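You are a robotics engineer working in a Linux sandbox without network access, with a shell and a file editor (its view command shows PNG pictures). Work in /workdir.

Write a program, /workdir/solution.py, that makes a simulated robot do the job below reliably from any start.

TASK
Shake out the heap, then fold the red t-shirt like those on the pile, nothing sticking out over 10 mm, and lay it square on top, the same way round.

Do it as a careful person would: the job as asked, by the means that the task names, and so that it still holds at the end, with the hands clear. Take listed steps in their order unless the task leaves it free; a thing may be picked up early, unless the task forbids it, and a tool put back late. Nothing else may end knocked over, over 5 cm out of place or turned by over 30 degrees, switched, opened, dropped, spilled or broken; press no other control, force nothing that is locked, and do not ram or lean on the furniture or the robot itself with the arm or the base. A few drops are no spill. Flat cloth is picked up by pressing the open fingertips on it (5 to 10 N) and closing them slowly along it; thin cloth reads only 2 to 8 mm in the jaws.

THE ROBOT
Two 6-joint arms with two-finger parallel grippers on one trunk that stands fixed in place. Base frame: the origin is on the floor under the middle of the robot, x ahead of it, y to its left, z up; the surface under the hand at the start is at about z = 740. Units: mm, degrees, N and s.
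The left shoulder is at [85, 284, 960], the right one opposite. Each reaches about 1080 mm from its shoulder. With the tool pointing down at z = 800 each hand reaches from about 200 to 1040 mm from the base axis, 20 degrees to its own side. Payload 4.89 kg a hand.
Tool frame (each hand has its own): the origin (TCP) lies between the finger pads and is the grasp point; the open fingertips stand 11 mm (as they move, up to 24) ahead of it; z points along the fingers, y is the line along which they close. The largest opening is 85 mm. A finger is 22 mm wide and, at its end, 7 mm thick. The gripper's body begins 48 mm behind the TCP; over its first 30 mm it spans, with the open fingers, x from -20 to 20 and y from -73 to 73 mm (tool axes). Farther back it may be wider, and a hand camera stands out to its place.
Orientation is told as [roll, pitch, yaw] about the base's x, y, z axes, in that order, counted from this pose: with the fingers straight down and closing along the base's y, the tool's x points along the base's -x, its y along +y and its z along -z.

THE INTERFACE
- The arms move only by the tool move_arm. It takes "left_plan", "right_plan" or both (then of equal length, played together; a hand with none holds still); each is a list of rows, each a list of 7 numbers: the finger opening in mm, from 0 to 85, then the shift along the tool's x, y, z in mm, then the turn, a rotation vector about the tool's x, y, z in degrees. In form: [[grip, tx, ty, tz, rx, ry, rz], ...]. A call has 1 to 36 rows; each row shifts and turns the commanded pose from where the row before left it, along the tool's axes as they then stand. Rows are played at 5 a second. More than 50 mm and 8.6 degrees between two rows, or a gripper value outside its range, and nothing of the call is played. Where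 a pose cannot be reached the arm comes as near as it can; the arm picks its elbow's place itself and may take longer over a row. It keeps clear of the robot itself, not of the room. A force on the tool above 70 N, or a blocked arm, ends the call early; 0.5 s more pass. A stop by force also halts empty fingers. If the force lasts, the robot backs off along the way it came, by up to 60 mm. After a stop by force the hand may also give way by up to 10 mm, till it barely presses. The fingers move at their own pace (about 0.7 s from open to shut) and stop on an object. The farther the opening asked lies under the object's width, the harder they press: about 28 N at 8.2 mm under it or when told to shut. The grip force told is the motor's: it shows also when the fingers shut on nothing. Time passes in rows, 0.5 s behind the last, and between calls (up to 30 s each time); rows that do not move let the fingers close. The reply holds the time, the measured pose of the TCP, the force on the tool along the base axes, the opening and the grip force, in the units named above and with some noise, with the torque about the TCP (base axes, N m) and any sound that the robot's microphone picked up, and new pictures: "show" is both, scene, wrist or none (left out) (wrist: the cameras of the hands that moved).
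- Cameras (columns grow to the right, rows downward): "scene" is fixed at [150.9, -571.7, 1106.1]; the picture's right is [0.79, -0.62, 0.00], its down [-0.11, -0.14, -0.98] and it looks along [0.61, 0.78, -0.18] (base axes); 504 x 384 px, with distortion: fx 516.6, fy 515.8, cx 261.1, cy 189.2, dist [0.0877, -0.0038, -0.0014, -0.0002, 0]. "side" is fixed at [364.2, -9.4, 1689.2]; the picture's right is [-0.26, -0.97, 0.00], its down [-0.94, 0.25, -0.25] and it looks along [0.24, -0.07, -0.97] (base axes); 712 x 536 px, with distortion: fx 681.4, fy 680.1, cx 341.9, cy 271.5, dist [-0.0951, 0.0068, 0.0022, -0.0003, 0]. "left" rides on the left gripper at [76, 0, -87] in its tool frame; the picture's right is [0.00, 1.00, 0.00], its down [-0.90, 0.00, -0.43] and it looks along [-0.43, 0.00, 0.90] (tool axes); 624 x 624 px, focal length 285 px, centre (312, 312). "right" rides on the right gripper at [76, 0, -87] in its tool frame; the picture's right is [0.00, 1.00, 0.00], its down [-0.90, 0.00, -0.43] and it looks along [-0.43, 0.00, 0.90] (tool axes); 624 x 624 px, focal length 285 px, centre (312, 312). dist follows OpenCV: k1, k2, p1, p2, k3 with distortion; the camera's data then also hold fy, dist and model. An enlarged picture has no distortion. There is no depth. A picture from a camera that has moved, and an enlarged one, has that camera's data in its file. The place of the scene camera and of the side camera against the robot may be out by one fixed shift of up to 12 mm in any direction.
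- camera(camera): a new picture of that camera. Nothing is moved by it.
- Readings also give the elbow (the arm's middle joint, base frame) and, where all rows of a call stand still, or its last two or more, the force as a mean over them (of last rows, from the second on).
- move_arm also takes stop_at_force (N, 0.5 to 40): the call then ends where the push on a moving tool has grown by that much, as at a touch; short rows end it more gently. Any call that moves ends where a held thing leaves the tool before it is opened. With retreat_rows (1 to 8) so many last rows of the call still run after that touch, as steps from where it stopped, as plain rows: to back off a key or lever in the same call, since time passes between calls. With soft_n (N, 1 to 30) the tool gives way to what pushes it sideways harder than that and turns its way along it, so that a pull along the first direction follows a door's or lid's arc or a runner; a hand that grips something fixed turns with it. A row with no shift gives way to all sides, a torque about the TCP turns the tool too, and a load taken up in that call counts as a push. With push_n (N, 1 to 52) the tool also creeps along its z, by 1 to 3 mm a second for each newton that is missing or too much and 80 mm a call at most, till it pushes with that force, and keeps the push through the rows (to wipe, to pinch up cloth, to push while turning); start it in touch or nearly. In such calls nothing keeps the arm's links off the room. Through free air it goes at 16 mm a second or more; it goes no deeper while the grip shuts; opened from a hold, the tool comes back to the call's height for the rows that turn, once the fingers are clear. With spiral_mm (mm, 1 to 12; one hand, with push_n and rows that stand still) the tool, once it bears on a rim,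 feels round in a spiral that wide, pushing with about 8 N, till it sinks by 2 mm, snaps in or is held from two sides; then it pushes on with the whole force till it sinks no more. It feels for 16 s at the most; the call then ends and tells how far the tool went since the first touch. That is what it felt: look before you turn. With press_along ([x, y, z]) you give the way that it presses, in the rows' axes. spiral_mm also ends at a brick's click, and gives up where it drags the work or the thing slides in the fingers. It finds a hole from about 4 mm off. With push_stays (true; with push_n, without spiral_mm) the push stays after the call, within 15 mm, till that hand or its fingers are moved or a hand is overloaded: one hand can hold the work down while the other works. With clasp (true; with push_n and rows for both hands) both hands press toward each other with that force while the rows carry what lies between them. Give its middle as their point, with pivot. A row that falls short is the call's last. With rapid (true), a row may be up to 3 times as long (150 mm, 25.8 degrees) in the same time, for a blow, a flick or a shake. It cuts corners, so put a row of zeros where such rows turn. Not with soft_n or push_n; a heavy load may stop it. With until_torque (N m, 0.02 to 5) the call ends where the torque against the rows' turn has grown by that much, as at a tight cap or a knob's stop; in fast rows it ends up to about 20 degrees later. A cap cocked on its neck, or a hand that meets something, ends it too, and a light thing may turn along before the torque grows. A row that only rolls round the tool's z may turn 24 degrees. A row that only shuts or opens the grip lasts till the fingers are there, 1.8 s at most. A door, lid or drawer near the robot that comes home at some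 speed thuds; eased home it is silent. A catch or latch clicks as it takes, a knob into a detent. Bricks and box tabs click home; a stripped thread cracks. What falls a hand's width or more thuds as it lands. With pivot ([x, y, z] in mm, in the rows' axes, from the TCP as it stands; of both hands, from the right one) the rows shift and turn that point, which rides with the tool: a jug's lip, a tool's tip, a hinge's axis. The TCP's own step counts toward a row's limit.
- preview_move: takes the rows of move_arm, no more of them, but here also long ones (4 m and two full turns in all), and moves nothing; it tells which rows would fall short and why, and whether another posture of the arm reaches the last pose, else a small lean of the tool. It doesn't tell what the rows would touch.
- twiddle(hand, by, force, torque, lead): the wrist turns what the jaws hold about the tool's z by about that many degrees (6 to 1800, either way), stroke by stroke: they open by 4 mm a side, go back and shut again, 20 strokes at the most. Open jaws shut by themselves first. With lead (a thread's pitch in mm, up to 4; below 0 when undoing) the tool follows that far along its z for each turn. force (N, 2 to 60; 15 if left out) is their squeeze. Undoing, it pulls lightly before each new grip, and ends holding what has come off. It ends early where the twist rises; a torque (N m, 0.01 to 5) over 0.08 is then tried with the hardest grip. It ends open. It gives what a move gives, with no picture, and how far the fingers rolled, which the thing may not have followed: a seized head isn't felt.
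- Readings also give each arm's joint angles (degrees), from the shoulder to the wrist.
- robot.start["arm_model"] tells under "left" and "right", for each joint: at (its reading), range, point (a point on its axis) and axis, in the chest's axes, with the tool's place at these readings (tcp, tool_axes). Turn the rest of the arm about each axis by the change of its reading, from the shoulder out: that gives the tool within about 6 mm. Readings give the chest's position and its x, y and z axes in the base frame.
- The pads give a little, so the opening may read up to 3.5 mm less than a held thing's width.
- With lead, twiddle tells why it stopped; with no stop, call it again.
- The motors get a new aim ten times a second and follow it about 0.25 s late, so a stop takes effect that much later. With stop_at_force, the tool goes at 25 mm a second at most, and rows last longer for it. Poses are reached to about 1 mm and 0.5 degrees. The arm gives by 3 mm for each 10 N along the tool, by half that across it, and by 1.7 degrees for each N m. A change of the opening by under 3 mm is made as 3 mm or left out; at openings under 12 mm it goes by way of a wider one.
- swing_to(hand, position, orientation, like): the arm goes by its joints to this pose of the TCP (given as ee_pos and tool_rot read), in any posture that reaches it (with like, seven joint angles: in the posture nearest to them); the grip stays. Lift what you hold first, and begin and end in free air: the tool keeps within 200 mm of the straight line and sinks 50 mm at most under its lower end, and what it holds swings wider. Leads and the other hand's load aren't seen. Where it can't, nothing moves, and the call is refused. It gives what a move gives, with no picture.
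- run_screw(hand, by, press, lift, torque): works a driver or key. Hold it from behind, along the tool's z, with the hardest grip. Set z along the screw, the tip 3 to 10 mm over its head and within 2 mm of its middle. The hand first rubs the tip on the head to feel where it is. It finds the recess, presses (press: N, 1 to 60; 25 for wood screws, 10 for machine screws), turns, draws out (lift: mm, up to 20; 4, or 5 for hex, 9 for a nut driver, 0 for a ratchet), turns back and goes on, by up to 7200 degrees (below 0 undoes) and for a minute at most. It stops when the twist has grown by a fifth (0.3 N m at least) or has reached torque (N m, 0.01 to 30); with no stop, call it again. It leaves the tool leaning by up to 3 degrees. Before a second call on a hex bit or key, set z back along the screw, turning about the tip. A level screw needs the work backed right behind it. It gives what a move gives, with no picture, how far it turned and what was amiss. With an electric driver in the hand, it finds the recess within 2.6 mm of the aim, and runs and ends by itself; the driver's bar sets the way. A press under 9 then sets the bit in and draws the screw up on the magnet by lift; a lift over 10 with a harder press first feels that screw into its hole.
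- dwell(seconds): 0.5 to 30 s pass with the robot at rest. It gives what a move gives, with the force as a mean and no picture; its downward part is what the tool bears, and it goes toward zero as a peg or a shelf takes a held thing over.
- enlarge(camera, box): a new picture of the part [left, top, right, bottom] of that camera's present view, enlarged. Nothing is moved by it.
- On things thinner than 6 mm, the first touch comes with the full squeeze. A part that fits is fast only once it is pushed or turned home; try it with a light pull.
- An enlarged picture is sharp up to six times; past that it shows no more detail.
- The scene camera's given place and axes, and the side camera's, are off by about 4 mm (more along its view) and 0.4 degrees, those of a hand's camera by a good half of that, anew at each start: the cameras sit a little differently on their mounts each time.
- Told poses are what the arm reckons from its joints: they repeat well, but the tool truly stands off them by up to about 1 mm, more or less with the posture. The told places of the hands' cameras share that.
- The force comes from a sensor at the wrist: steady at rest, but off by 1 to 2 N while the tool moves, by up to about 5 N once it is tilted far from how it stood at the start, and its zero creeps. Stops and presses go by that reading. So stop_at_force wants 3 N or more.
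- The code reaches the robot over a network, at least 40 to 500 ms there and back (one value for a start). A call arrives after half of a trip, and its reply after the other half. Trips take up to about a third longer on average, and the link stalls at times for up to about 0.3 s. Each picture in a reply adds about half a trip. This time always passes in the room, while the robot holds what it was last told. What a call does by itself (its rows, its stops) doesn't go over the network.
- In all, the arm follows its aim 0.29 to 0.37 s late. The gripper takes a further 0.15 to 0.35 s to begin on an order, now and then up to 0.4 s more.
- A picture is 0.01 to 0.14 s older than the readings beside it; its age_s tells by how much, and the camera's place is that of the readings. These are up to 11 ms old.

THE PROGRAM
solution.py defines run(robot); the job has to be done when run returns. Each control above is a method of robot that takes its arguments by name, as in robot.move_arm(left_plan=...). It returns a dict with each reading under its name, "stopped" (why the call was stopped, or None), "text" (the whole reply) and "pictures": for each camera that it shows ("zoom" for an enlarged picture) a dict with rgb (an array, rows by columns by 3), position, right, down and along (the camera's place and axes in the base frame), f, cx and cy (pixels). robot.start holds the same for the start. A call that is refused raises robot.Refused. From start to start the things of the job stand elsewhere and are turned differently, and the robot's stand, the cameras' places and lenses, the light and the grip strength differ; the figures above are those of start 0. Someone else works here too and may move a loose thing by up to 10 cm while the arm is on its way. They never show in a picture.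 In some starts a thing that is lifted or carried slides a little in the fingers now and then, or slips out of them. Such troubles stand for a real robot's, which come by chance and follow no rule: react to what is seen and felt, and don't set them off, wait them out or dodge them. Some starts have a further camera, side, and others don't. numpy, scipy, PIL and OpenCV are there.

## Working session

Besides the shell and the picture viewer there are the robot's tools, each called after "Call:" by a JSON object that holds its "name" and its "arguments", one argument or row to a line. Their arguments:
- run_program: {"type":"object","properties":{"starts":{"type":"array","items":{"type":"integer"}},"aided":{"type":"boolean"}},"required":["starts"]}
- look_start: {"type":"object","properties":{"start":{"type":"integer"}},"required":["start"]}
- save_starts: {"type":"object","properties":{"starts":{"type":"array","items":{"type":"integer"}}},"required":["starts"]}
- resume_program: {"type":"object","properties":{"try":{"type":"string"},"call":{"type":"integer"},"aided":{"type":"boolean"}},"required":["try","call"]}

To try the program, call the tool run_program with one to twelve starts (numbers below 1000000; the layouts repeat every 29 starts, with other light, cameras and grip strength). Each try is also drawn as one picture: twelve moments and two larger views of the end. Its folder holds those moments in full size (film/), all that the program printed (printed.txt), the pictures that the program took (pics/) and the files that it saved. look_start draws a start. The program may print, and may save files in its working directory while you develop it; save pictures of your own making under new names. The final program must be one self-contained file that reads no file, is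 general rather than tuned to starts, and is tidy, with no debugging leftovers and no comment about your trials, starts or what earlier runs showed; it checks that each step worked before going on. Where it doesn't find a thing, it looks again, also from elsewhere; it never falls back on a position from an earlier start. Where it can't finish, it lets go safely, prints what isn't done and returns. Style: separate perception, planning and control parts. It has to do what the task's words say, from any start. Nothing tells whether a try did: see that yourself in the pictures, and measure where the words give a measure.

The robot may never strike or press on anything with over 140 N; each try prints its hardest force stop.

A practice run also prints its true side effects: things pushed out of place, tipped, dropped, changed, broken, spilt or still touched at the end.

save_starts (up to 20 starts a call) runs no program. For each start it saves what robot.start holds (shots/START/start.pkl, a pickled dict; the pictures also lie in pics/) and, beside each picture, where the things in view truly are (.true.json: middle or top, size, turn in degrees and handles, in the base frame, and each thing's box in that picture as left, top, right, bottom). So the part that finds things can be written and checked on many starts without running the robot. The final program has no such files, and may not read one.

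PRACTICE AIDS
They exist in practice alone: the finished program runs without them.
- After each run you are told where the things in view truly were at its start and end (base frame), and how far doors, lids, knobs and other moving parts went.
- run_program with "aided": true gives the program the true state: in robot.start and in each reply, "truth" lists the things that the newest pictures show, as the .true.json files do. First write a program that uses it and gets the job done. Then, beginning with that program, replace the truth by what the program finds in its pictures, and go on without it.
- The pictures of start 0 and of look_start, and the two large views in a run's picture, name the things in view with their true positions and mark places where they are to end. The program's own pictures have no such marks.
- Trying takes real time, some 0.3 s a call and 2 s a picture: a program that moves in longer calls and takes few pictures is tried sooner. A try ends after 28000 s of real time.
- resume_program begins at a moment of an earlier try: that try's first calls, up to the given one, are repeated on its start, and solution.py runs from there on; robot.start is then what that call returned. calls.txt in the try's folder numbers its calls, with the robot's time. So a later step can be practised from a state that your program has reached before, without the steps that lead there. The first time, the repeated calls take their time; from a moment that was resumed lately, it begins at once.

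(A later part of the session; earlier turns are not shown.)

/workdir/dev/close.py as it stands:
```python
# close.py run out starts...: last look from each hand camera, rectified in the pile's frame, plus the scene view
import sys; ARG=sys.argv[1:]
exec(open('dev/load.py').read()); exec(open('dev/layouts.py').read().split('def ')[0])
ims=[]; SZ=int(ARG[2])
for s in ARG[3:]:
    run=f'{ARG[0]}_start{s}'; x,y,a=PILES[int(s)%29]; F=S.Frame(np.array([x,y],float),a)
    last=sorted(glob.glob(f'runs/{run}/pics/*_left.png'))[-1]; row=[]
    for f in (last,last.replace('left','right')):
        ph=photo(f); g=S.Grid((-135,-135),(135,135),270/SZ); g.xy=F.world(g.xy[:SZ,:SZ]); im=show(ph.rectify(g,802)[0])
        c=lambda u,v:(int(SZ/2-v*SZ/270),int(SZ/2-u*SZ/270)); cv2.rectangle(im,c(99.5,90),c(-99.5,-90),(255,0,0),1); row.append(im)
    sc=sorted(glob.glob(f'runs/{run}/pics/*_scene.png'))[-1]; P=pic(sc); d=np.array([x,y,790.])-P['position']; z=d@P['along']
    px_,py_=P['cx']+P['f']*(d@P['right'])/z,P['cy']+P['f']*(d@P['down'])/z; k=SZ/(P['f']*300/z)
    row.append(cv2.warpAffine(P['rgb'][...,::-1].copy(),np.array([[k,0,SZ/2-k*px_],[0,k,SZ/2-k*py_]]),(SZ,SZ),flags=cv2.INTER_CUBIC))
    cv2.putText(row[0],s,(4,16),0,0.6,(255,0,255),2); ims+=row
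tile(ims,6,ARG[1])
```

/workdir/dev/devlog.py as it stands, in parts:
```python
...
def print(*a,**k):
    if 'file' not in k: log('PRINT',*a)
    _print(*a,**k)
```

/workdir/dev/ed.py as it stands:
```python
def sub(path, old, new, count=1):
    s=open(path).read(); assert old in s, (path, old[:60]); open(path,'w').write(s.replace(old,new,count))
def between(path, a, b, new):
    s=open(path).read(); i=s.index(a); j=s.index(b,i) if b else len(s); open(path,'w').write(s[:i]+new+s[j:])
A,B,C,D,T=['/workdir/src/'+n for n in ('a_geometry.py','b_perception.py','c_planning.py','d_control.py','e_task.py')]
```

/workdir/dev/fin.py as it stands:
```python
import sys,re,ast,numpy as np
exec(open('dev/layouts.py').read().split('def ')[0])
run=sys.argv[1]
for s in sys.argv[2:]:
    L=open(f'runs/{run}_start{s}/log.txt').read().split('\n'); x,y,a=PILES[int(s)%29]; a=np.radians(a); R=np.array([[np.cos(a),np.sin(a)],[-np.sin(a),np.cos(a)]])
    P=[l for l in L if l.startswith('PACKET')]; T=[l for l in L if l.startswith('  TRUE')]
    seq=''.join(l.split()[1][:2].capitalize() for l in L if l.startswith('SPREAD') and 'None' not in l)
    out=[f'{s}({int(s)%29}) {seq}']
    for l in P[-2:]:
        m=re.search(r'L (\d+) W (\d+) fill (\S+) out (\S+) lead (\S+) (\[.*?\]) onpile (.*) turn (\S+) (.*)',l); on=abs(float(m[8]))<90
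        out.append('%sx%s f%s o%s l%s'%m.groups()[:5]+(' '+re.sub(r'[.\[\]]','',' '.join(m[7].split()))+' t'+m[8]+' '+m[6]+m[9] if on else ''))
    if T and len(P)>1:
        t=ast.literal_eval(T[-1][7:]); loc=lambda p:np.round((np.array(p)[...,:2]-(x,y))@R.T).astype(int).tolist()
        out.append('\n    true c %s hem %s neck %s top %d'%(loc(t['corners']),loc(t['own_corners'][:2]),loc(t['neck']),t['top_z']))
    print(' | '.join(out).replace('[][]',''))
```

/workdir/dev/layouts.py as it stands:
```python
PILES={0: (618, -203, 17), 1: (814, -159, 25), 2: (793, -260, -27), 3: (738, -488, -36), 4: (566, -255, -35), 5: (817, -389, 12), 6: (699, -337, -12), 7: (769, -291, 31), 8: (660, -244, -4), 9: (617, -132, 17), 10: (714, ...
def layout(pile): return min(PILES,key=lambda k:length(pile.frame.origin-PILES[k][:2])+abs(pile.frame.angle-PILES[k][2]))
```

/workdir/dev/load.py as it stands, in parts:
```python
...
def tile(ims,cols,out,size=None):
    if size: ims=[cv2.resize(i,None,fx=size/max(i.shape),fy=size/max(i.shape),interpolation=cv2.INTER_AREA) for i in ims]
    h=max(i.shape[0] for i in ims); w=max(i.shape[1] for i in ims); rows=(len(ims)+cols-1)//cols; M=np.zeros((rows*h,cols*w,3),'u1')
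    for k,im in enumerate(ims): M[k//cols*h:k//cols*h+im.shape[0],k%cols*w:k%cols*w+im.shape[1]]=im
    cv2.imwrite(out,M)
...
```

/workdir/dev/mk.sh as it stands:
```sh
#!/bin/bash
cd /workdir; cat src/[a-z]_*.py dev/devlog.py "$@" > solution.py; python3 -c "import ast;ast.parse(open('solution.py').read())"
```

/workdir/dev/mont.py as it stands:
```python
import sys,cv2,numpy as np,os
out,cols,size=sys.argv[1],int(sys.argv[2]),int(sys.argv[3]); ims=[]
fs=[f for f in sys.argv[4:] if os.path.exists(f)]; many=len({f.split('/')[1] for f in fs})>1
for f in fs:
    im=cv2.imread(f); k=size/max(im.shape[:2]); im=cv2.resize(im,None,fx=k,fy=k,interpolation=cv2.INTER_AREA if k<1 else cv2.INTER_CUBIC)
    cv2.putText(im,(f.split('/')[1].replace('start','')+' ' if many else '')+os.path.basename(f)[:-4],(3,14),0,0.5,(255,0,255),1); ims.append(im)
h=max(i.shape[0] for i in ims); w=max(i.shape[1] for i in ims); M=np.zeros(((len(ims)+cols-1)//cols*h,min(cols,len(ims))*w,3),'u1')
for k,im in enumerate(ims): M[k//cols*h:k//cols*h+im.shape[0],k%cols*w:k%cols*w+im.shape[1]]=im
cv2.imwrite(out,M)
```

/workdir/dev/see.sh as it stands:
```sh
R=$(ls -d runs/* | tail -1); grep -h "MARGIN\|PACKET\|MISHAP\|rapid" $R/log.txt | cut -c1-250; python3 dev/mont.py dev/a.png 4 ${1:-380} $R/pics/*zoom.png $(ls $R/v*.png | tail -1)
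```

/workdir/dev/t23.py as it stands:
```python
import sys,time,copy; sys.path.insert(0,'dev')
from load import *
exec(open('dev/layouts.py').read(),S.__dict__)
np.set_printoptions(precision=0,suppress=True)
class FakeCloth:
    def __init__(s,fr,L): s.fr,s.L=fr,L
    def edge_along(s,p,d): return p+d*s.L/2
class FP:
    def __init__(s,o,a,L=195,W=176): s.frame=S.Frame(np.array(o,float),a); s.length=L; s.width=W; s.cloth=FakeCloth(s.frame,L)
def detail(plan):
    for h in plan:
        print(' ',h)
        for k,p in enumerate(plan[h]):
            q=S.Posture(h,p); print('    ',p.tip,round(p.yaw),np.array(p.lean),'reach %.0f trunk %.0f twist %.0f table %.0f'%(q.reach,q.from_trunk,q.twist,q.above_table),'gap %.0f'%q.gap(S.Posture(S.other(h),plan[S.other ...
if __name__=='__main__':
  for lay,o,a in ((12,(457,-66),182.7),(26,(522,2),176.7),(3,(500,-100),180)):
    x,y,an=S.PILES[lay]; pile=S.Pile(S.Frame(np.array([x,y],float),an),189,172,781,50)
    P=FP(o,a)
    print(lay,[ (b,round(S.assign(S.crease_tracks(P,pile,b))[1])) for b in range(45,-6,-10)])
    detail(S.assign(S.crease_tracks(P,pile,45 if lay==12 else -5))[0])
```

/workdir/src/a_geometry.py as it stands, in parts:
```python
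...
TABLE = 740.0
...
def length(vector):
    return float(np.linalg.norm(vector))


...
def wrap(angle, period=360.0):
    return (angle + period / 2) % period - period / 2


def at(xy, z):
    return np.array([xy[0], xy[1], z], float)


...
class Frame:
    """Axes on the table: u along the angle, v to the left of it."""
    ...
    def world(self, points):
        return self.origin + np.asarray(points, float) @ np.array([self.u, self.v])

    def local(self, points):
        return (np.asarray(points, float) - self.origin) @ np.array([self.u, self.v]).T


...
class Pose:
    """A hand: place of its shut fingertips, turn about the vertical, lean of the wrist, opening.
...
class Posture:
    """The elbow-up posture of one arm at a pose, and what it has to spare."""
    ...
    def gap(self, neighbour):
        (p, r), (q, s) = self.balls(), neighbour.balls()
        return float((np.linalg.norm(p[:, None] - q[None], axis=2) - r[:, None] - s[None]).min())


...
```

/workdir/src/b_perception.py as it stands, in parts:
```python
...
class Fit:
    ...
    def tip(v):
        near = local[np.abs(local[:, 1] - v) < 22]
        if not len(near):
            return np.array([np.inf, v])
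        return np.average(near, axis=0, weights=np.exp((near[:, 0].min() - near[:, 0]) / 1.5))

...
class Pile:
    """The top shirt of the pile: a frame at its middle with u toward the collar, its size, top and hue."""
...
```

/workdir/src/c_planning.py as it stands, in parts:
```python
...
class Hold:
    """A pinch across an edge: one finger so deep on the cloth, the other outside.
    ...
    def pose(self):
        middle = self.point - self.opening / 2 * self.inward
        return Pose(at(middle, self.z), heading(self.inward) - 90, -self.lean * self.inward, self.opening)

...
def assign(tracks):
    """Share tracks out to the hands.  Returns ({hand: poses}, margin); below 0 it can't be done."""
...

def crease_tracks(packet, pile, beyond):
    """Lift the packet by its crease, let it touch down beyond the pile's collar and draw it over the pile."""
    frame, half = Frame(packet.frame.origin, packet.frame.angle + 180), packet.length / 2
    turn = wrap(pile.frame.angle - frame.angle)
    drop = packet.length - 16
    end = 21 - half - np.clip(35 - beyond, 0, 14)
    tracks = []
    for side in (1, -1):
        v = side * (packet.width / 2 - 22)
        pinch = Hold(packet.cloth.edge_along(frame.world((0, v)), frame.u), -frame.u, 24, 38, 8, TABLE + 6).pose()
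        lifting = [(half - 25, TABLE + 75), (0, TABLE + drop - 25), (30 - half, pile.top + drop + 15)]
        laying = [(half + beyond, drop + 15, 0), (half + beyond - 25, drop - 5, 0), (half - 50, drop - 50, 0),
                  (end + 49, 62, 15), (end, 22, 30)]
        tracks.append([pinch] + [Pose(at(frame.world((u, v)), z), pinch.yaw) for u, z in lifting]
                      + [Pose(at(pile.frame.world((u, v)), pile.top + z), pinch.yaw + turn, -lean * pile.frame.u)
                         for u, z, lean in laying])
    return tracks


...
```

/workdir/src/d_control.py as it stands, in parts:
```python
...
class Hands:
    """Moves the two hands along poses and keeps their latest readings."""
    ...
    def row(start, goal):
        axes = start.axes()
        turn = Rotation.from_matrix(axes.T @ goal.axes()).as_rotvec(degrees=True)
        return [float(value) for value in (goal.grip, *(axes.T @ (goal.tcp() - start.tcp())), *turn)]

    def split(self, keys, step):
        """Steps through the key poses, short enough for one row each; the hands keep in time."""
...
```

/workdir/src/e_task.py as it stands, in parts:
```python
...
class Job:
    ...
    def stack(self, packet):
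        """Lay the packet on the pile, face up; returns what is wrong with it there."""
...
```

```bash
cd /workdir && cat > dev/chain.py <<'EOF'
import numpy as np
def sim(rows,start,om=14.,k1=1.0,k2=2.0,bend=0.02,lean=40,L=172.,N=12,tail=0.6,trace=False):
    """rows: (B,R,2) hand path (u,z above pile top) at 5 Hz; returns the free end's u"""
    rows=np.asarray(rows,float); B,R,_=rows.shape; dt=0.002; seg=L/N
    P=np.concatenate([np.asarray(start,float).reshape(-1,1,2)*np.ones((B,1,1)),rows],1)
    x=P[:,0,None,:]+np.stack([np.zeros(N+1),-seg*np.arange(N+1)],1); x[:,1:,0]+=seg*np.sin(np.radians(lean))*0.8; v=np.zeros_like(x)
    h=P[:,0].copy(); hv=np.zeros_like(h); out=[]; d=np.array([np.sin(np.radians(lean)),-np.cos(np.radians(lean))])
    for n in range(-250,int((R*0.2+tail)/dt)):
        t=max(n*dt,0); k=min(int(t/0.2),R-1); f=min(t/0.2-k,1); aim=P[:,k]*(1-f)+P[:,k+1]*f
        hv+=dt*(om*om*(aim-h)-2*om*hv); h+=dt*hv
        tg=np.gradient(x,axis=1); tg/=np.linalg.norm(tg,axis=2,keepdims=True)+1e-9; nr=tg[...,::-1]*[1,-1]; vn=(v*nr).sum(2,keepdims=True)
        v-=dt*(k1+(20 if n<0 else 0)+k2*np.abs(vn)/1000)*vn*nr; v[...,1]-=9810*dt
        y=x+dt*v
        c=y[:,:-2]-2*y[:,1:-1]+y[:,2:]; y[:,1:-1]+=bend*c; y[:,:-2]-=bend*c/2; y[:,2:]-=bend*c/2
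        for _ in range(6):
            y[:,0]=h; y[:,1]=h+seg*d
            for o in (1,2):
                a,b=y[:,o:-1:2],y[:,o+1::2]; e=b-a; l=np.linalg.norm(e,axis=2,keepdims=True); e*=(1-seg/l)/2; a+=e; b-=e
        fl=np.where(np.abs(y[...,0])<95,8.,-32.); pen=np.maximum(fl-y[...,1],0); side=pen>15
        y[...,0]=np.where(side,x[...,0],y[...,0]); pen=np.where(side,0,pen); y[...,1]+=pen
        sl=y[...,0]-x[...,0]; y[...,0]-=np.clip(sl,-0.8*pen,0.8*pen)
        v=(y-x)/dt; x=y
        if trace and n>=0 and n%25==0: out.append((t,*h[0].round(),*x[0,-1].round()))
    return out if trace else x[:,-1,0]
if __name__=='__main__':
    D=177
    A=[(-140,D+15),(-30,D+15),(-30,D),(-35,D-80)]; Bq=[(-165,D+15),(-30,D+15),(-30,D-45),(-35,D-100)]
    for om in (8,11,16,30):
        for k1,k2 in ((0.3,1),(1,5),(3,5),(6,5)):
            print(om,k1,k2,sim([A,Bq],[(-250,D+15),(-300,D+15)],om,k1,k2).round())
EOF
python3 dev/chain.py
```

```text
8 0.3 1 [24. 31.]
8 1 5 [ -3. -67.]
8 3 5 [-25. -81.]
8 6 5 [-51. -92.]
11 0.3 1 [40. 62.]
11 1 5 [ 23. -44.]
11 3 5 [ -2. -62.]
11 6 5 [-32. -81.]
16 0.3 1 [48. 72.]
16 1 5 [ 43. -22.]
16 3 5 [ 24. -44.]
16 6 5 [-14. -68.]
30 0.3 1 [52. 72.]
30 1 5 [53.  1.]
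30 3 5 [ 42. -26.]
30 6 5 [  8. -55.]
```

```bash
cd /workdir && cat > dev/t25.py <<'EOF'
import sys; sys.path.insert(0,'dev')
from chain import *
D=177; F=-30
def pad(r,n=8): return r+[r[-1]]*(n-len(r))
C={
'A':((-220,15),[(-110,15),(0,15),(0,0),(-5,-80)]),
'B':((-270,15),[(-135,15),(0,15),(0,-45),(-5,-100)]),
'B1':((-270,15),[(-135,15),(0,15),(-40,-100),(-44,-150)]),
'B2':((-270,15),[(-135,15),(0,15),(-60,-60),(-44,-150)]),
'B3':((-270,15),[(-135,15),(0,15),(-60,-20),(-44,-150)]),
'B4':((-270,15),[(-135,15),(0,15),(0,15),(-40,-120)]),
'B5':((-270,15),[(-135,15),(0,15),(0,-100),(-40,-150)]),
'B6':((-270,-10),[(-135,0),(0,40),(-20,-60),(-40,-150)]),
'P1':((0,15),[(-100,15),(-200,15),(-100,15),(0,15),(-20,-70),(-40,-150)]),
'P2':((0,15),[(-130,15),(-260,15),(-130,15),(0,15),(-20,-70),(-40,-150)]),
'P3':((0,15),[(-70,15),(-140,15),(-70,15),(0,15),(-20,-70),(-40,-150)]),
'P4':((0,15),[(-100,15),(-200,15),(-100,15),(0,15),(-20,-20),(-40,-140)]),
'P5':((0,15),[(-100,15),(-200,15),(-100,15),(0,15),(-20,-110),(-40,-150)]),
'P6':((0,15),[(-130,15),(-130,15),(0,15),(-10,-20),(-40,-140)]),
'P7':((0,15),[(-130,15),(-130,15),(0,15),(-10,-80),(-40,-150)]),
'S1':((-140,15),[(0,15),(-10,-20),(-40,-140)]),
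}
rows=np.array([pad(r) for s,r in C.values()],float)+(F,D); st=np.array([s for s,r in C.values()],float)+(F,D)
R=np.array([sim(rows,st,om,k1,k2,tail=0.3) for om,k1,k2 in ((11,0.2,0.6),(16,0.3,1),(30,0.3,1.5),(16,0.1,0.3))])
for k,n in enumerate(C): print(n,R[:,k].round())
for l in sim(rows[1:2],st[1:2],16,0.3,1,tail=0,trace=True)[:24]: print(np.round(l,2))
EOF
python3 dev/t25.py
```

```text
A [39. 48. 52. 45.]
B [63. 72. 73. 72.]
B1 [59. 64. 64. 62.]
B2 [37. 37. 24. 33.]
B3 [30. 29.  5. 25.]
B4 [39. 54. 66. 51.]
B5 [  8.  37.  67. -65.]
B6 [61. 66. 64. 66.]
P1 [64. 67. 70. 64.]
P2 [63. 67. 75. 73.]
P3 [60. 65. 66. 64.]
P4 [48. 52. 53. 45.]
P5 [ 73.  81. -49.  79.]
P6 [64. 76. 85. 80.]
P7 [-21.   3.  28.  28.]
S1 [61. 73. 81. 73.]
[   0. -300.  192. -289.   23.]
[ 5.00e-02 -2.97e+02  1.92e+02 -2.89e+02  2.30e+01]
[ 1.00e-01 -2.85e+02  1.92e+02 -2.88e+02  2.40e+01]
[ 1.50e-01 -2.65e+02  1.92e+02 -2.88e+02  2.70e+01]
[ 2.00e-01 -2.39e+02  1.92e+02 -2.89e+02  3.50e+01]
[ 2.50e-01 -2.10e+02  1.92e+02 -2.76e+02  4.60e+01]
[   0.3 -178.   192.  -246.    47. ]
[   0.35 -145.    192.   -200.     38.  ]
[   0.4 -112.   192.  -142.    28. ]
[  0.45 -82.   191.   -80.    22.  ]
[  0.5 -60.  185.  -25.   19. ]
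[  0.55 -47.   176.    23.    21.  ]
[  0.6 -39.  165.   66.   28. ]
[  0.65 -35.   152.    88.    35.  ]
[  0.7 -33.  138.   88.   25. ]
[  0.75 -33.   125.    77.     8.  ]
[  0.8 -33.  111.   72.    8. ]
[  0.85 -34.    98.    72.     8.  ]
[  0.9 -34.   89.   72.    8. ]
[  0.95 -35.    84.    72.     8.  ]
[  1. -35.  81.  72.   8.]
[  1.05 -35.    79.    72.     8.  ]
[  1.1 -35.   78.   72.    8. ]
[  1.15 -35.    78.    72.     8.  ]
```

```bash
cd /workdir && cat > dev/t26.py <<'EOF'
import sys; sys.path.insert(0,'dev')
from chain import *
D=177; F=-30; rng=np.random.default_rng(int(sys.argv[1]))
init={0:[(0,15),(-130,15),(-130,15),(0,15),(-10,-20),(-40,-140)],1:[(-140,15),(0,15),(-10,-20),(-40,-140)],2:[(-200,15),(-100,15),(0,15),(0,-40),(-20,-120)]}[int(sys.argv[1])]
mu=np.array(init,float); sd=np.ones_like(mu)*25
for it in range(9):
    X=mu+sd*rng.standard_normal((160,)+mu.shape); X[0]=mu; X[...,0]=np.minimum(X[...,0],0); X[...,1]=np.clip(X[...,1],-150,50); X[:,0,1]=np.maximum(X[:,0,1],12)
    for k in range(1,len(mu)):
        d=X[:,k]-X[:,k-1]; X[:,k]=X[:,k-1]+d*np.minimum(1,145/np.linalg.norm(d,axis=1,keepdims=True))
    rows=np.concatenate([X[:,1:],np.tile([[[-44.,-155.]]],(len(X),1,1))],1)+(F,D)
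    R=np.array([sim(rows,X[:,0]+(F,D),om,k1,k2,tail=0.25,lean=50) for om,k1,k2 in ((12,0.3,1),(17,0.3,1),(30,0.3,1.5))])
    sc=R.min(0); e=X[np.argsort(-sc)[:20]]; mu=e.mean(0); sd=e.std(0)+3
print(sc.max().round(),R[:,sc.argmax()].round(),mu.round().tolist(),sd.round().tolist())
EOF
(python3 dev/t26.py 0 & python3 dev/t26.py 1; wait; python3 dev/t26.py 2)
```

```text
75.0 [75. 89. 95.] [[-189.0, 25.0], [-47.0, 23.0], [-5.0, 9.0], [-28.0, -129.0]] [[15.0, 11.0], [14.0, 21.0], [8.0, 10.0], [9.0, 8.0]]
82.0 [82. 93. 86.] [[-15.0, 27.0], [-146.0, 19.0], [-85.0, 14.0], [-6.0, 41.0], [-10.0, -49.0], [-6.0, -139.0]] [[18.0, 14.0], [11.0, 18.0], [19.0, 25.0], [9.0, 12.0], [12.0, 20.0], [8.0, 9.0]]
81.0 [81. 95. 94.] [[-282.0, 33.0], [-142.0, 22.0], [-1.0, 25.0], [-1.0, -60.0], [-2.0, -145.0]] [[10.0, 12.0], [6.0, 15.0], [4.0, 12.0], [4.0, 11.0], [6.0, 6.0]]/workdir/dev/t26.py:9: RuntimeWarning: divide by zero encountered in divide
  d=X[:,k]-X[:,k-1]; X[:,k]=X[:,k-1]+d*np.minimum(1,145/np.linalg.norm(d,axis=1,keepdims=True))
```

```bash
cd /workdir && cat > dev/p.py <<'EOF'
PILE=(804,-303,-31.2,779); PACKET=(522,2,176.7)
FAR=-30; LEAN=50
CAST=[(-284,33),(-142,25),(0,28),(0,-50),(0,-125)]
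DOWN=[(15,35,40),(-6,20,30)]
EOF
bash dev/mk.sh dev/p.py dev/e17.py
```

```text
(no output)
```

Call:
{"name": "resume_program", "arguments": {
  "try": "026_start84",
  "call": 55
}}

```text
start 84: the program ran to its end; ended at 189 s after 16 calls; force stops 0; side effects: none; picture: runs/030_start84/film.png
truly, at the start (base frame, mm): patched red t-shirt middle [791.0, -71.0, 763.0], its own corners (two of the hem, then the upper outer ends) [[702.0, -87.0, 742.0], [769.0, -148.0, 755.0], [843.0, -161.0, 751.0], [761.0, 32.0, 741.0]], the middle of its top edge [897.0, -109.0, 755.0], 24% lying open; short divider middle [645.0, 283.0, 757.0], turned -180.0 degrees; long divider middle [645.0, 318.0, 757.0], turned -180.0 degrees; short divider middle [645.0, 353.0, 757.0], turned -180.0 degrees; divider holder middle [645.0, 353.0, 746.0], turned -90.0 degrees; long divider middle [645.0, 388.0, 757.0], turned -180.0 degrees; short divider middle [645.0, 423.0, 757.0], turned -180.0 degrees; folded yellow t-shirt middle [805.0, -303.0, 770.0], turned -121.0 degrees; green button tube middle [498.0, 388.0, 762.0], turned -90.0 degrees; folded blue t-shirt middle [807.0, -298.0, 750.0], turned -124.0 degrees; pink chalk shaker middle [432.0, 350.0, 760.0], turned -90.0 degrees; blue darning wool middle [432.0, 425.0, 761.0], turned -90.0 degrees; number four slice middle [705.0, -599.0, 749.0], turned -180.0 degrees; leaflet middle [898.0, 575.0, 873.0], turned -90.0 degrees; number two slice middle [825.0, -601.0, 749.0], turned -180.0 degrees
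truly, at the end (base frame, mm): patched red t-shirt middle [788.0, -289.0, 795.0], its own corners (two of the hem, then the upper outer ends) [[861.0, -307.0, 786.0], [816.0, -367.0, 786.0], [775.0, -326.0, 793.0], [839.0, -275.0, 792.0]], the middle of its top edge [879.0, -340.0, 782.0], 28% lying open; folded yellow t-shirt middle [805.0, -303.0, 770.0], turned -121.0 degrees; folded blue t-shirt middle [807.0, -298.0, 750.0], turned -124.0 degrees; number two slice middle [825.0, -601.0, 749.0], turned -180.0 degrees; hem plate middle [928.0, -610.0, 744.0], turned 90.0 degrees; number four slice middle [705.0, -599.0, 749.0], turned -180.0 degrees; number eight slice middle [825.0, -683.0, 749.0], turned -180.0 degrees; turned stem middle [920.0, -695.0, 756.0], turned 90.0 degrees; number three slice middle [705.0, -685.0, 749.0], turned -180.0 degrees
```

```bash
cd /workdir; bash dev/see.sh
```

```text
PACKET [522.   2.] ang 176.5 L 193 W 172 fill 0.92 out 1.5 lead 9.8 [] onpile [-511.    7.] [-280.  230.] turn -152.3 ["its front doesn't lie on top", 'it lies askew', "it lies off the pile's edges"]
MARGIN 44.16066673155805 {'left': [[8.0, -0.0], [0.0, 0.0], [0.0, 0.0], [0.0, 0.0], [-43.0, 26.0], [-43.0, 26.0], [-43.0, 26.0], [-43.0, 26.0], [-43.0, 26.0], [-34.0, 21.0], [-26.0, 16.0]], 'right': [[8.0, -0.0], [0.0, 0.0], [0.0, 0.0], [0.0, 0.0], [
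  move 4 rapid t 178.4 real 18 l [812, -233, 831] -121 [-43, 26] e1 w4.1 [-1.0, 1.7, 2.1] r [746, -343, 832] 59 [-43, 26] e2 w4.3 [0.5, 1.3, -1.2]
PACKET [ 802. -296.] ang -31.3 L 203 W 178 fill 0.89 out 3.7 lead 11.6 [] onpile [-107.  -85.] [96. 93.] turn -0.1 []
```

View /workdir/dev/a.png

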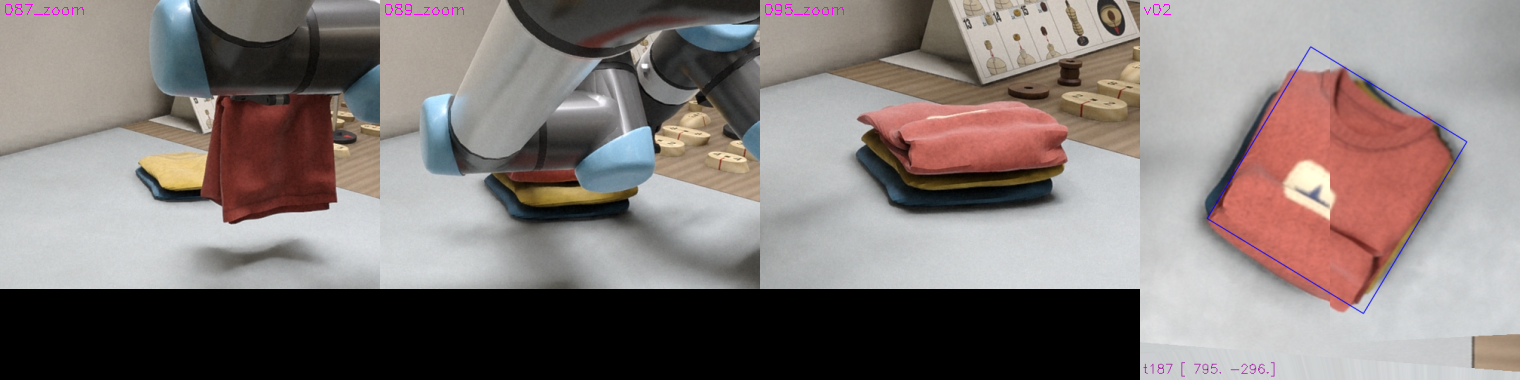

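```bash
cd /workdir && cat > dev/p.py <<'EOF'
PILE=(804,-303,-31.2,779); PACKET=(522,2,176.7)
FAR=-30; LEAN=50
CAST=[(-284,33),(-142,25),(0,28),(0,-50),(-10,-115)]
DOWN=[(20,85,40),(0,50,35),(-10,22,35)]
EOF
bash dev/mk.sh dev/p.py dev/e17.py
```

```text
(no output)
```

Call:
{"name": "resume_program", "arguments": {
  "try": "026_start84",
  "call": 55
}}

```text
start 84: the program ran to its end; ended at 191 s after 17 calls; force stops 0; side effects: none; picture: runs/031_start84/film.png
truly, at the start (base frame, mm): patched red t-shirt middle [791.0, -71.0, 763.0], its own corners (two of the hem, then the upper outer ends) [[702.0, -87.0, 742.0], [769.0, -148.0, 755.0], [843.0, -161.0, 751.0], [761.0, 32.0, 741.0]], the middle of its top edge [897.0, -109.0, 755.0], 24% lying open; short divider middle [645.0, 283.0, 757.0], turned -180.0 degrees; long divider middle [645.0, 318.0, 757.0], turned -180.0 degrees; short divider middle [645.0, 353.0, 757.0], turned -180.0 degrees; divider holder middle [645.0, 353.0, 746.0], turned -90.0 degrees; long divider middle [645.0, 388.0, 757.0], turned -180.0 degrees; short divider middle [645.0, 423.0, 757.0], turned -180.0 degrees; folded yellow t-shirt middle [805.0, -303.0, 770.0], turned -121.0 degrees; green button tube middle [498.0, 388.0, 762.0], turned -90.0 degrees; folded blue t-shirt middle [807.0, -298.0, 750.0], turned -124.0 degrees; pink chalk shaker middle [432.0, 350.0, 760.0], turned -90.0 degrees; blue darning wool middle [432.0, 425.0, 761.0], turned -90.0 degrees; number four slice middle [705.0, -599.0, 749.0], turned -180.0 degrees; leaflet middle [898.0, 575.0, 873.0], turned -90.0 degrees; number two slice middle [825.0, -601.0, 749.0], turned -180.0 degrees
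truly, at the end (base frame, mm): patched red t-shirt middle [785.0, -286.0, 796.0], its own corners (two of the hem, then the upper outer ends) [[866.0, -296.0, 785.0], [816.0, -366.0, 785.0], [771.0, -326.0, 794.0], [842.0, -270.0, 795.0]], the middle of its top edge [878.0, -339.0, 782.0], 29% lying open; folded yellow t-shirt middle [805.0, -303.0, 770.0], turned -121.0 degrees; folded blue t-shirt middle [807.0, -298.0, 750.0], turned -124.0 degrees; number two slice middle [825.0, -601.0, 749.0], turned -180.0 degrees; hem plate middle [928.0, -610.0, 744.0], turned 90.0 degrees; number four slice middle [705.0, -599.0, 749.0], turned -180.0 degrees; number eight slice middle [825.0, -683.0, 749.0], turned -180.0 degrees; turned stem middle [920.0, -695.0, 756.0], turned 90.0 degrees; number three slice middle [705.0, -685.0, 749.0], turned -180.0 degrees
```

```bash
cd /workdir; bash dev/see.sh
```

```text
PACKET [522.   2.] ang 176.5 L 193 W 172 fill 0.92 out 1.5 lead 9.8 [] onpile [-511.    7.] [-280.  230.] turn -152.3 ["its front doesn't lie on top", 'it lies askew', "it lies off the pile's edges"]
MARGIN 44.16066673155805 {'left': [[8.0, -0.0], [0.0, 0.0], [0.0, 0.0], [0.0, 0.0], [-43.0, 26.0], [-43.0, 26.0], [-43.0, 26.0], [-43.0, 26.0], [-43.0, 26.0], [-34.0, 21.0], [-30.0, 18.0], [-30.0, 18.0]], 'right': [[8.0, -0.0], [0.0, 0.0], [0.0, 0.0]
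  move 4 rapid t 180.8 real 17 l [804, -228, 843] -121 [-43, 26] e2 w4.1 [-1.3, 1.5, 1.9] r [737, -338, 843] 58 [-43, 26] e2 w4.3 [0.9, 1.1, -1.2]
PACKET [ 800. -294.] ang -31.7 L 208 W 183 fill 0.88 out 4.7 lead 11.8 [] onpile [-113.  -86.] [95. 97.] turn -0.5 []
```

View /workdir/dev/a.png

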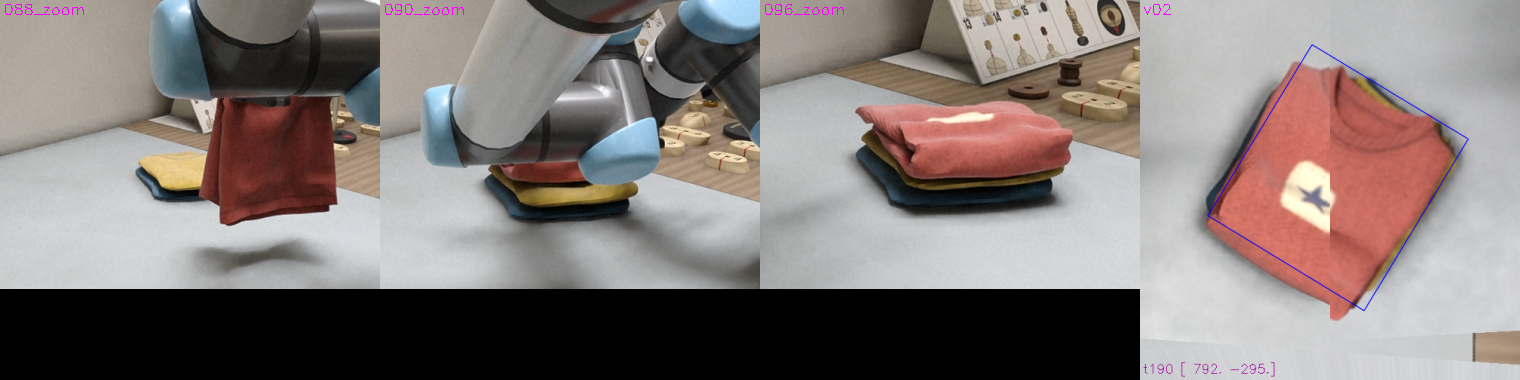

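```bash
cd /workdir && python3 dev/close.py 026 dev/b.png 300 63 64 65 68 72 74 77 83 && python3 dev/fin.py 026 60 63 64 65 68 72 73 74 77 83
```

```text
60(2) SiEnHe | 195x177 f0.91 o2.5 l9.8 | 210x193 f0.84 o10.4 l10.4 -106 -96 106 98 t2.0 ["it isn't square", 'something sticks out at a side'][] | 
    true c [[-98, -81], [93, -74], [74, 92], [-102, 72]] hem [[69, 46], [54, -57]] neck [87, 10] top 814
63(5) SiEnHe | 193x176 f0.90 o2.2 l9.6 | 197x193 f0.85 o6.5 l6.9 -109 -100 88 94 t-0.4  | 
    true c [[-110, 74], [-105, -82], [68, -91], [82, 75]] hem [[39, 18], [38, -73]] neck [75, 1] top 816
64(6) SiEnHe | 193x182 f0.90 o2.3 l4.4 | 199x181 f0.88 o6.4 l6.3 -98 -91 101 90 t-2.0  | 
    true c [[-91, -74], [88, -91], [90, 85], [-89, 71]] hem [[79, 28], [68, -52]] neck [90, 1] top 821
65(7) SiEnHe | 196x173 f0.90 o1.7 l12.7 | 198x181 f0.90 o2.8 l3.3 -94 -92 105 89 t-1.5  | 
    true c [[-90, 75], [-79, -80], [94, -84], [95, 81]] hem [[60, 24], [76, -78]] neck [100, 7] top 815
68(10) SiEnHe | 192x182 f0.88 o6.0 l1.5 | 194x185 f0.89 o4.6 l5.5 -98 -93 97 92 t0.4  | 
    true c [[-97, 72], [-96, -82], [79, -92], [82, 72]] hem [[71, 37], [76, -32]] neck [88, -11] top 812
72(14) SiEnHe | 194x175 f0.89 o3.5 l11.4 | 197x171 f0.91 o4.4 l5.3 -91 -89 106 84 t-0.9  | 
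    true c [[-88, 78], [-85, -82], [90, -89], [100, 66]] hem [[63, 14], [67, -35]] neck [99, -8] top 816
73(15) SiEnHe | 196x181 f0.91 o2.0 l11.5 | 208x191 f0.86 o5.3 l12.0 -108 -99 99 92 t-0.5  | 
    true c [[-95, -83], [83, -82], [74, 85], [-106, 72]] hem [[64, 16], [54, -72]] neck [85, 12] top 817
74(16) SiEnHe | 195x174 f0.90 o3.5 l8.7 | 198x193 f0.87 o6.0 l5.1 -93 -96 104 97 t-0.4  | 
    true c [[-83, 80], [-82, -83], [94, -96], [98, 82]] hem [[76, 52], [76, -69]] neck [97, -1] top 817
77(19) SiEnHe | 199x173 f0.90 o2.4 l14.8 | 197x182 f0.87 o8.2 l5.7 -93 -88 104 94 t-0.4  | 
    true c [[-84, -78], [88, -87], [96, 88], [-84, 78]] hem [[77, 30], [61, -53]] neck [101, 5] top 817
83(25) SiEnHe | 190x179 f0.90 o2.9 l4.1 | 197x173 f0.91 o2.9 l8.8 -97 -92 99 83 t-1.6  | 
    true c [[-93, -75], [81, -93], [83, 78], [-90, 73]] hem [[79, 18], [69, -40]] neck [86, -8] top 819
```

View /workdir/dev/b.png

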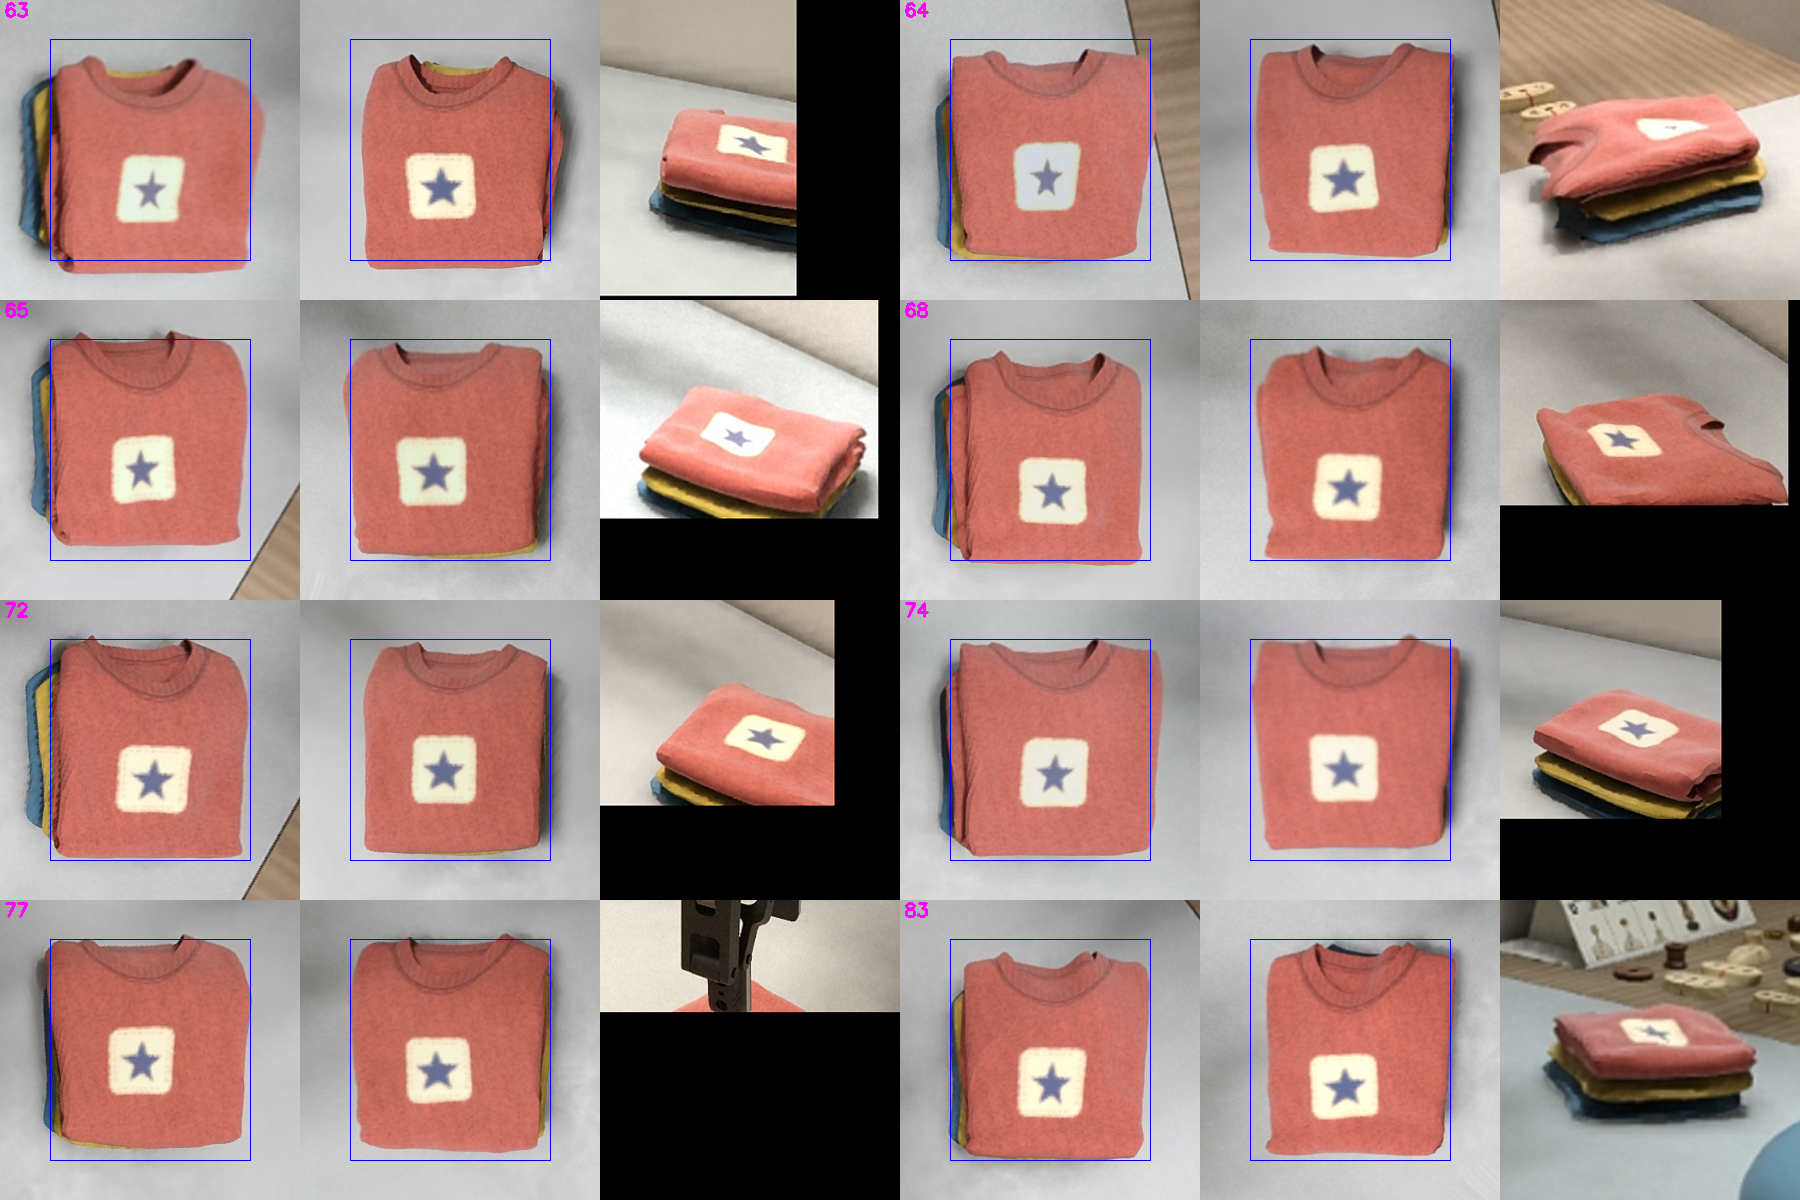

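```bash
cd /workdir && cp -r src dev/src_031 && python3 - <<'EOF'
exec(open('/workdir/dev/ed.py').read())
between(C,'def crease_tracks',None,'''def crease_tracks(packet, pile, way):
    """Lift the packet by its crease and take it along a way of (u, height, lean) over the pile."""
    frame, half = Frame(packet.frame.origin, packet.frame.angle + 180), packet.length / 2
    turn = wrap(pile.frame.angle - frame.angle)
    lifting = [(half - 25, TABLE + 75), (0, TABLE + packet.length - 41), (30 - half, pile.top + packet.length)]
    tracks = []
    for side in (1, -1):
        v = side * (packet.width / 2 - 22)
        pinch = Hold(packet.cloth.edge_along(frame.world((0, v)), frame.u), -frame.u, 24, 38, 8, TABLE + 6).pose()
        splayed = 0.25 * side * pile.frame.v
        tracks.append([pinch] + [Pose(at(frame.world((u, v)), z), pinch.yaw) for u, z in lifting]
                      + [Pose(at(pile.frame.world((u, v)), pile.top + z), pinch.yaw + turn,
                              min(lean, 30) * splayed - lean * pile.frame.u) for u, z, lean in way])
    return tracks


def drawing_way(size):
    """Let the hanging packet touch down beyond the pile's collar and draw it over the pile."""
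    half, drop = size / 2, size - 16
    return [(half + 45, drop + 15, 0), (half + 20, drop - 5, 0), (half - 50, drop - 50, 0),
            (70 - half, 62, 15), (21 - half, 22, 30)]


SWING = slice(5, 9)


def swinging_way(size, far, lean):
    """Swing the hanging packet out over the pile, the hands going only so far, and draw it smooth."""
    drop, end = size - 16, 21 - size / 2 - np.clip(0.4 * (-5 - far), 0, 12)
    swing = [(-284, 33), (-142, 25), (0, 28), (0, -50), (-10, -115)]
    return ([(far + u, drop + z, lean) for u, z in swing]
            + [(end + 30, 85, 35), (end + 10, 50, 30), (end, 22, 30)])


def plan_transfer(packet, pile):
    """Returns ({hand: key poses}, whether the packet is swung), or None if the pile is out of reach."""
    plan, margin = assign(crease_tracks(packet, pile, drawing_way(packet.length)))
    if margin > 0 and max(length(pose.lean) for poses in plan.values() for pose in poses) < 52:
        return plan, False
    for far, lean in ((15, 30), (15, 40), (10, 50), (-10, 55), (-25, 60), (-35, 60), (-45, 60)):
        plan, margin = assign(crease_tracks(packet, pile, swinging_way(packet.length, far, lean)))
        if margin > 0 and max(length(pose.lean) for poses in plan.values() for pose in poses) < lean + 9:
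            return plan, True
    return None
''')
EOF
cat > dev/t27.py <<'EOF'
exec(open('dev/t23.py').read().split("if __name__")[0])
for lay,(x,y,an) in S.PILES.items():
  pile=S.Pile(S.Frame(np.array([x,y],float),an),189,172,781,50)
  for P in (FP((470,y+290),182),FP((520,y+330),200)):
    r=S.plan_transfer(P,pile)
    if not r: print(lay,None); continue
    plan,sw=r; ps={h:[S.Posture(h,p) for p in v] for h,v in plan.items()}
    rows=np.array([[S.Hands.row(a,b) for a,b in zip(v[4:8],v[5:9])] for v in plan.values()])
    print(lay,sw,'gap %.0f table %.0f'%(min(a.gap(b) for a,b in zip(*ps.values())),min(q.above_table for v in ps.values() for q in v[1:])),[int(S.length(p.lean)) for p in plan['left'][4:]],*([[int(S.length(p.lean)) for p in plan['right'][4:]],pile.frame.local(plan['left'][6].tip[:2])[0].round(),np.linalg.norm(rows[...,1:4],axis=-1).max().round(),np.linalg.norm(rows[...,4:],axis=-1).max().round()] if sw else []))
    if not sw: break
EOF
python3 dev/t27.py
```

```text
0 False gap 44 table 105 [0, 0, 0, 15, 30]
1 False gap 48 table 105 [21, 16, 6, 15, 30]
2 True gap 48 table 105 [30, 30, 30, 30, 30, 35, 30, 30] [30, 30, 30, 30, 30, 35, 30, 30] 15.0 142.0 0.0
2 True gap 48 table 105 [30, 30, 30, 30, 30, 35, 30, 30] [30, 30, 30, 30, 30, 35, 30, 30] 15.0 142.0 0.0
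3 True gap 48 table 94 [60, 60, 60, 60, 60, 40, 33, 30] [44, 60, 60, 60, 60, 35, 30, 30] -25.0 142.0 17.0
3 True gap 44 table 94 [60, 60, 60, 60, 60, 40, 33, 30] [44, 60, 60, 60, 60, 35, 30, 30] -25.0 142.0 17.0
4 False gap 48 table 105 [19, 13, 0, 15, 30]
5 True gap 42 table 104 [40, 40, 47, 45, 43, 37, 33, 32] [40, 40, 40, 40, 40, 35, 30, 30] 15.0 144.0 21.0
5 True gap 42 table 104 [40, 40, 47, 45, 43, 37, 33, 32] [40, 40, 40, 40, 40, 35, 30, 30] 15.0 144.0 21.0
6 False gap 48 table 105 [48, 39, 22, 15, 30]
7 False gap 41 table 105 [24, 21, 14, 15, 30]
8 False gap 48 table 105 [19, 14, 0, 15, 30]
9 False gap 47 table 105 [0, 0, 0, 15, 30]
10 False gap 48 table 105 [33, 27, 14, 15, 30]
11 False gap 48 table 105 [18, 14, 3, 15, 30]
12 False gap 20 table 105 [6, 4, 0, 15, 30]
13 False gap 48 table 105 [4, 0, 0, 15, 30]
14 False gap 46 table 105 [29, 25, 18, 17, 30]
15 True gap 48 table 105 [30, 30, 32, 30, 30, 35, 30, 30] [30, 30, 30, 30, 30, 35, 30, 30] 15.0 142.0 2.0
15 True gap 48 table 105 [30, 30, 32, 30, 30, 35, 30, 30] [30, 30, 30, 30, 30, 35, 30, 30] 15.0 142.0 2.0
16 False gap 48 table 105 [30, 24, 10, 15, 30]
17 False gap 48 table 105 [15, 10, 0, 15, 30]
18 False gap 48 table 105 [26, 19, 4, 15, 30]
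19 False gap 48 table 105 [32, 25, 9, 15, 30]
20 False gap 48 table 105 [40, 33, 18, 15, 30]
21 False gap 48 table 105 [10, 5, 0, 15, 30]
22 False gap 45 table 105 [0, 0, 0, 15, 30]
23 False gap 37 table 105 [0, 0, 0, 15, 30]
24 False gap 48 table 105 [21, 16, 4, 15, 30]
25 False gap 48 table 105 [31, 24, 7, 15, 30]
26 True gap 48 table 105 [30, 30, 38, 34, 30, 35, 30, 30] [30, 30, 30, 30, 30, 35, 30, 30] 15.0 142.0 8.0
26 True gap 48 table 105 [30, 30, 38, 34, 30, 35, 30, 30] [30, 30, 30, 30, 30, 35, 30, 30] 15.0 142.0 8.0
27 False gap 48 table 105 [34, 28, 12, 15, 30]
28 True gap 48 table 105 [30, 30, 34, 31, 30, 35, 30, 30] [30, 30, 30, 30, 30, 35, 30, 30] 15.0 142.0 6.0
28 True gap 48 table 105 [30, 30, 34, 31, 30, 35, 30, 30] [30, 30, 30, 30, 30, 35, 30, 30] 15.0 142.0 6.0
```

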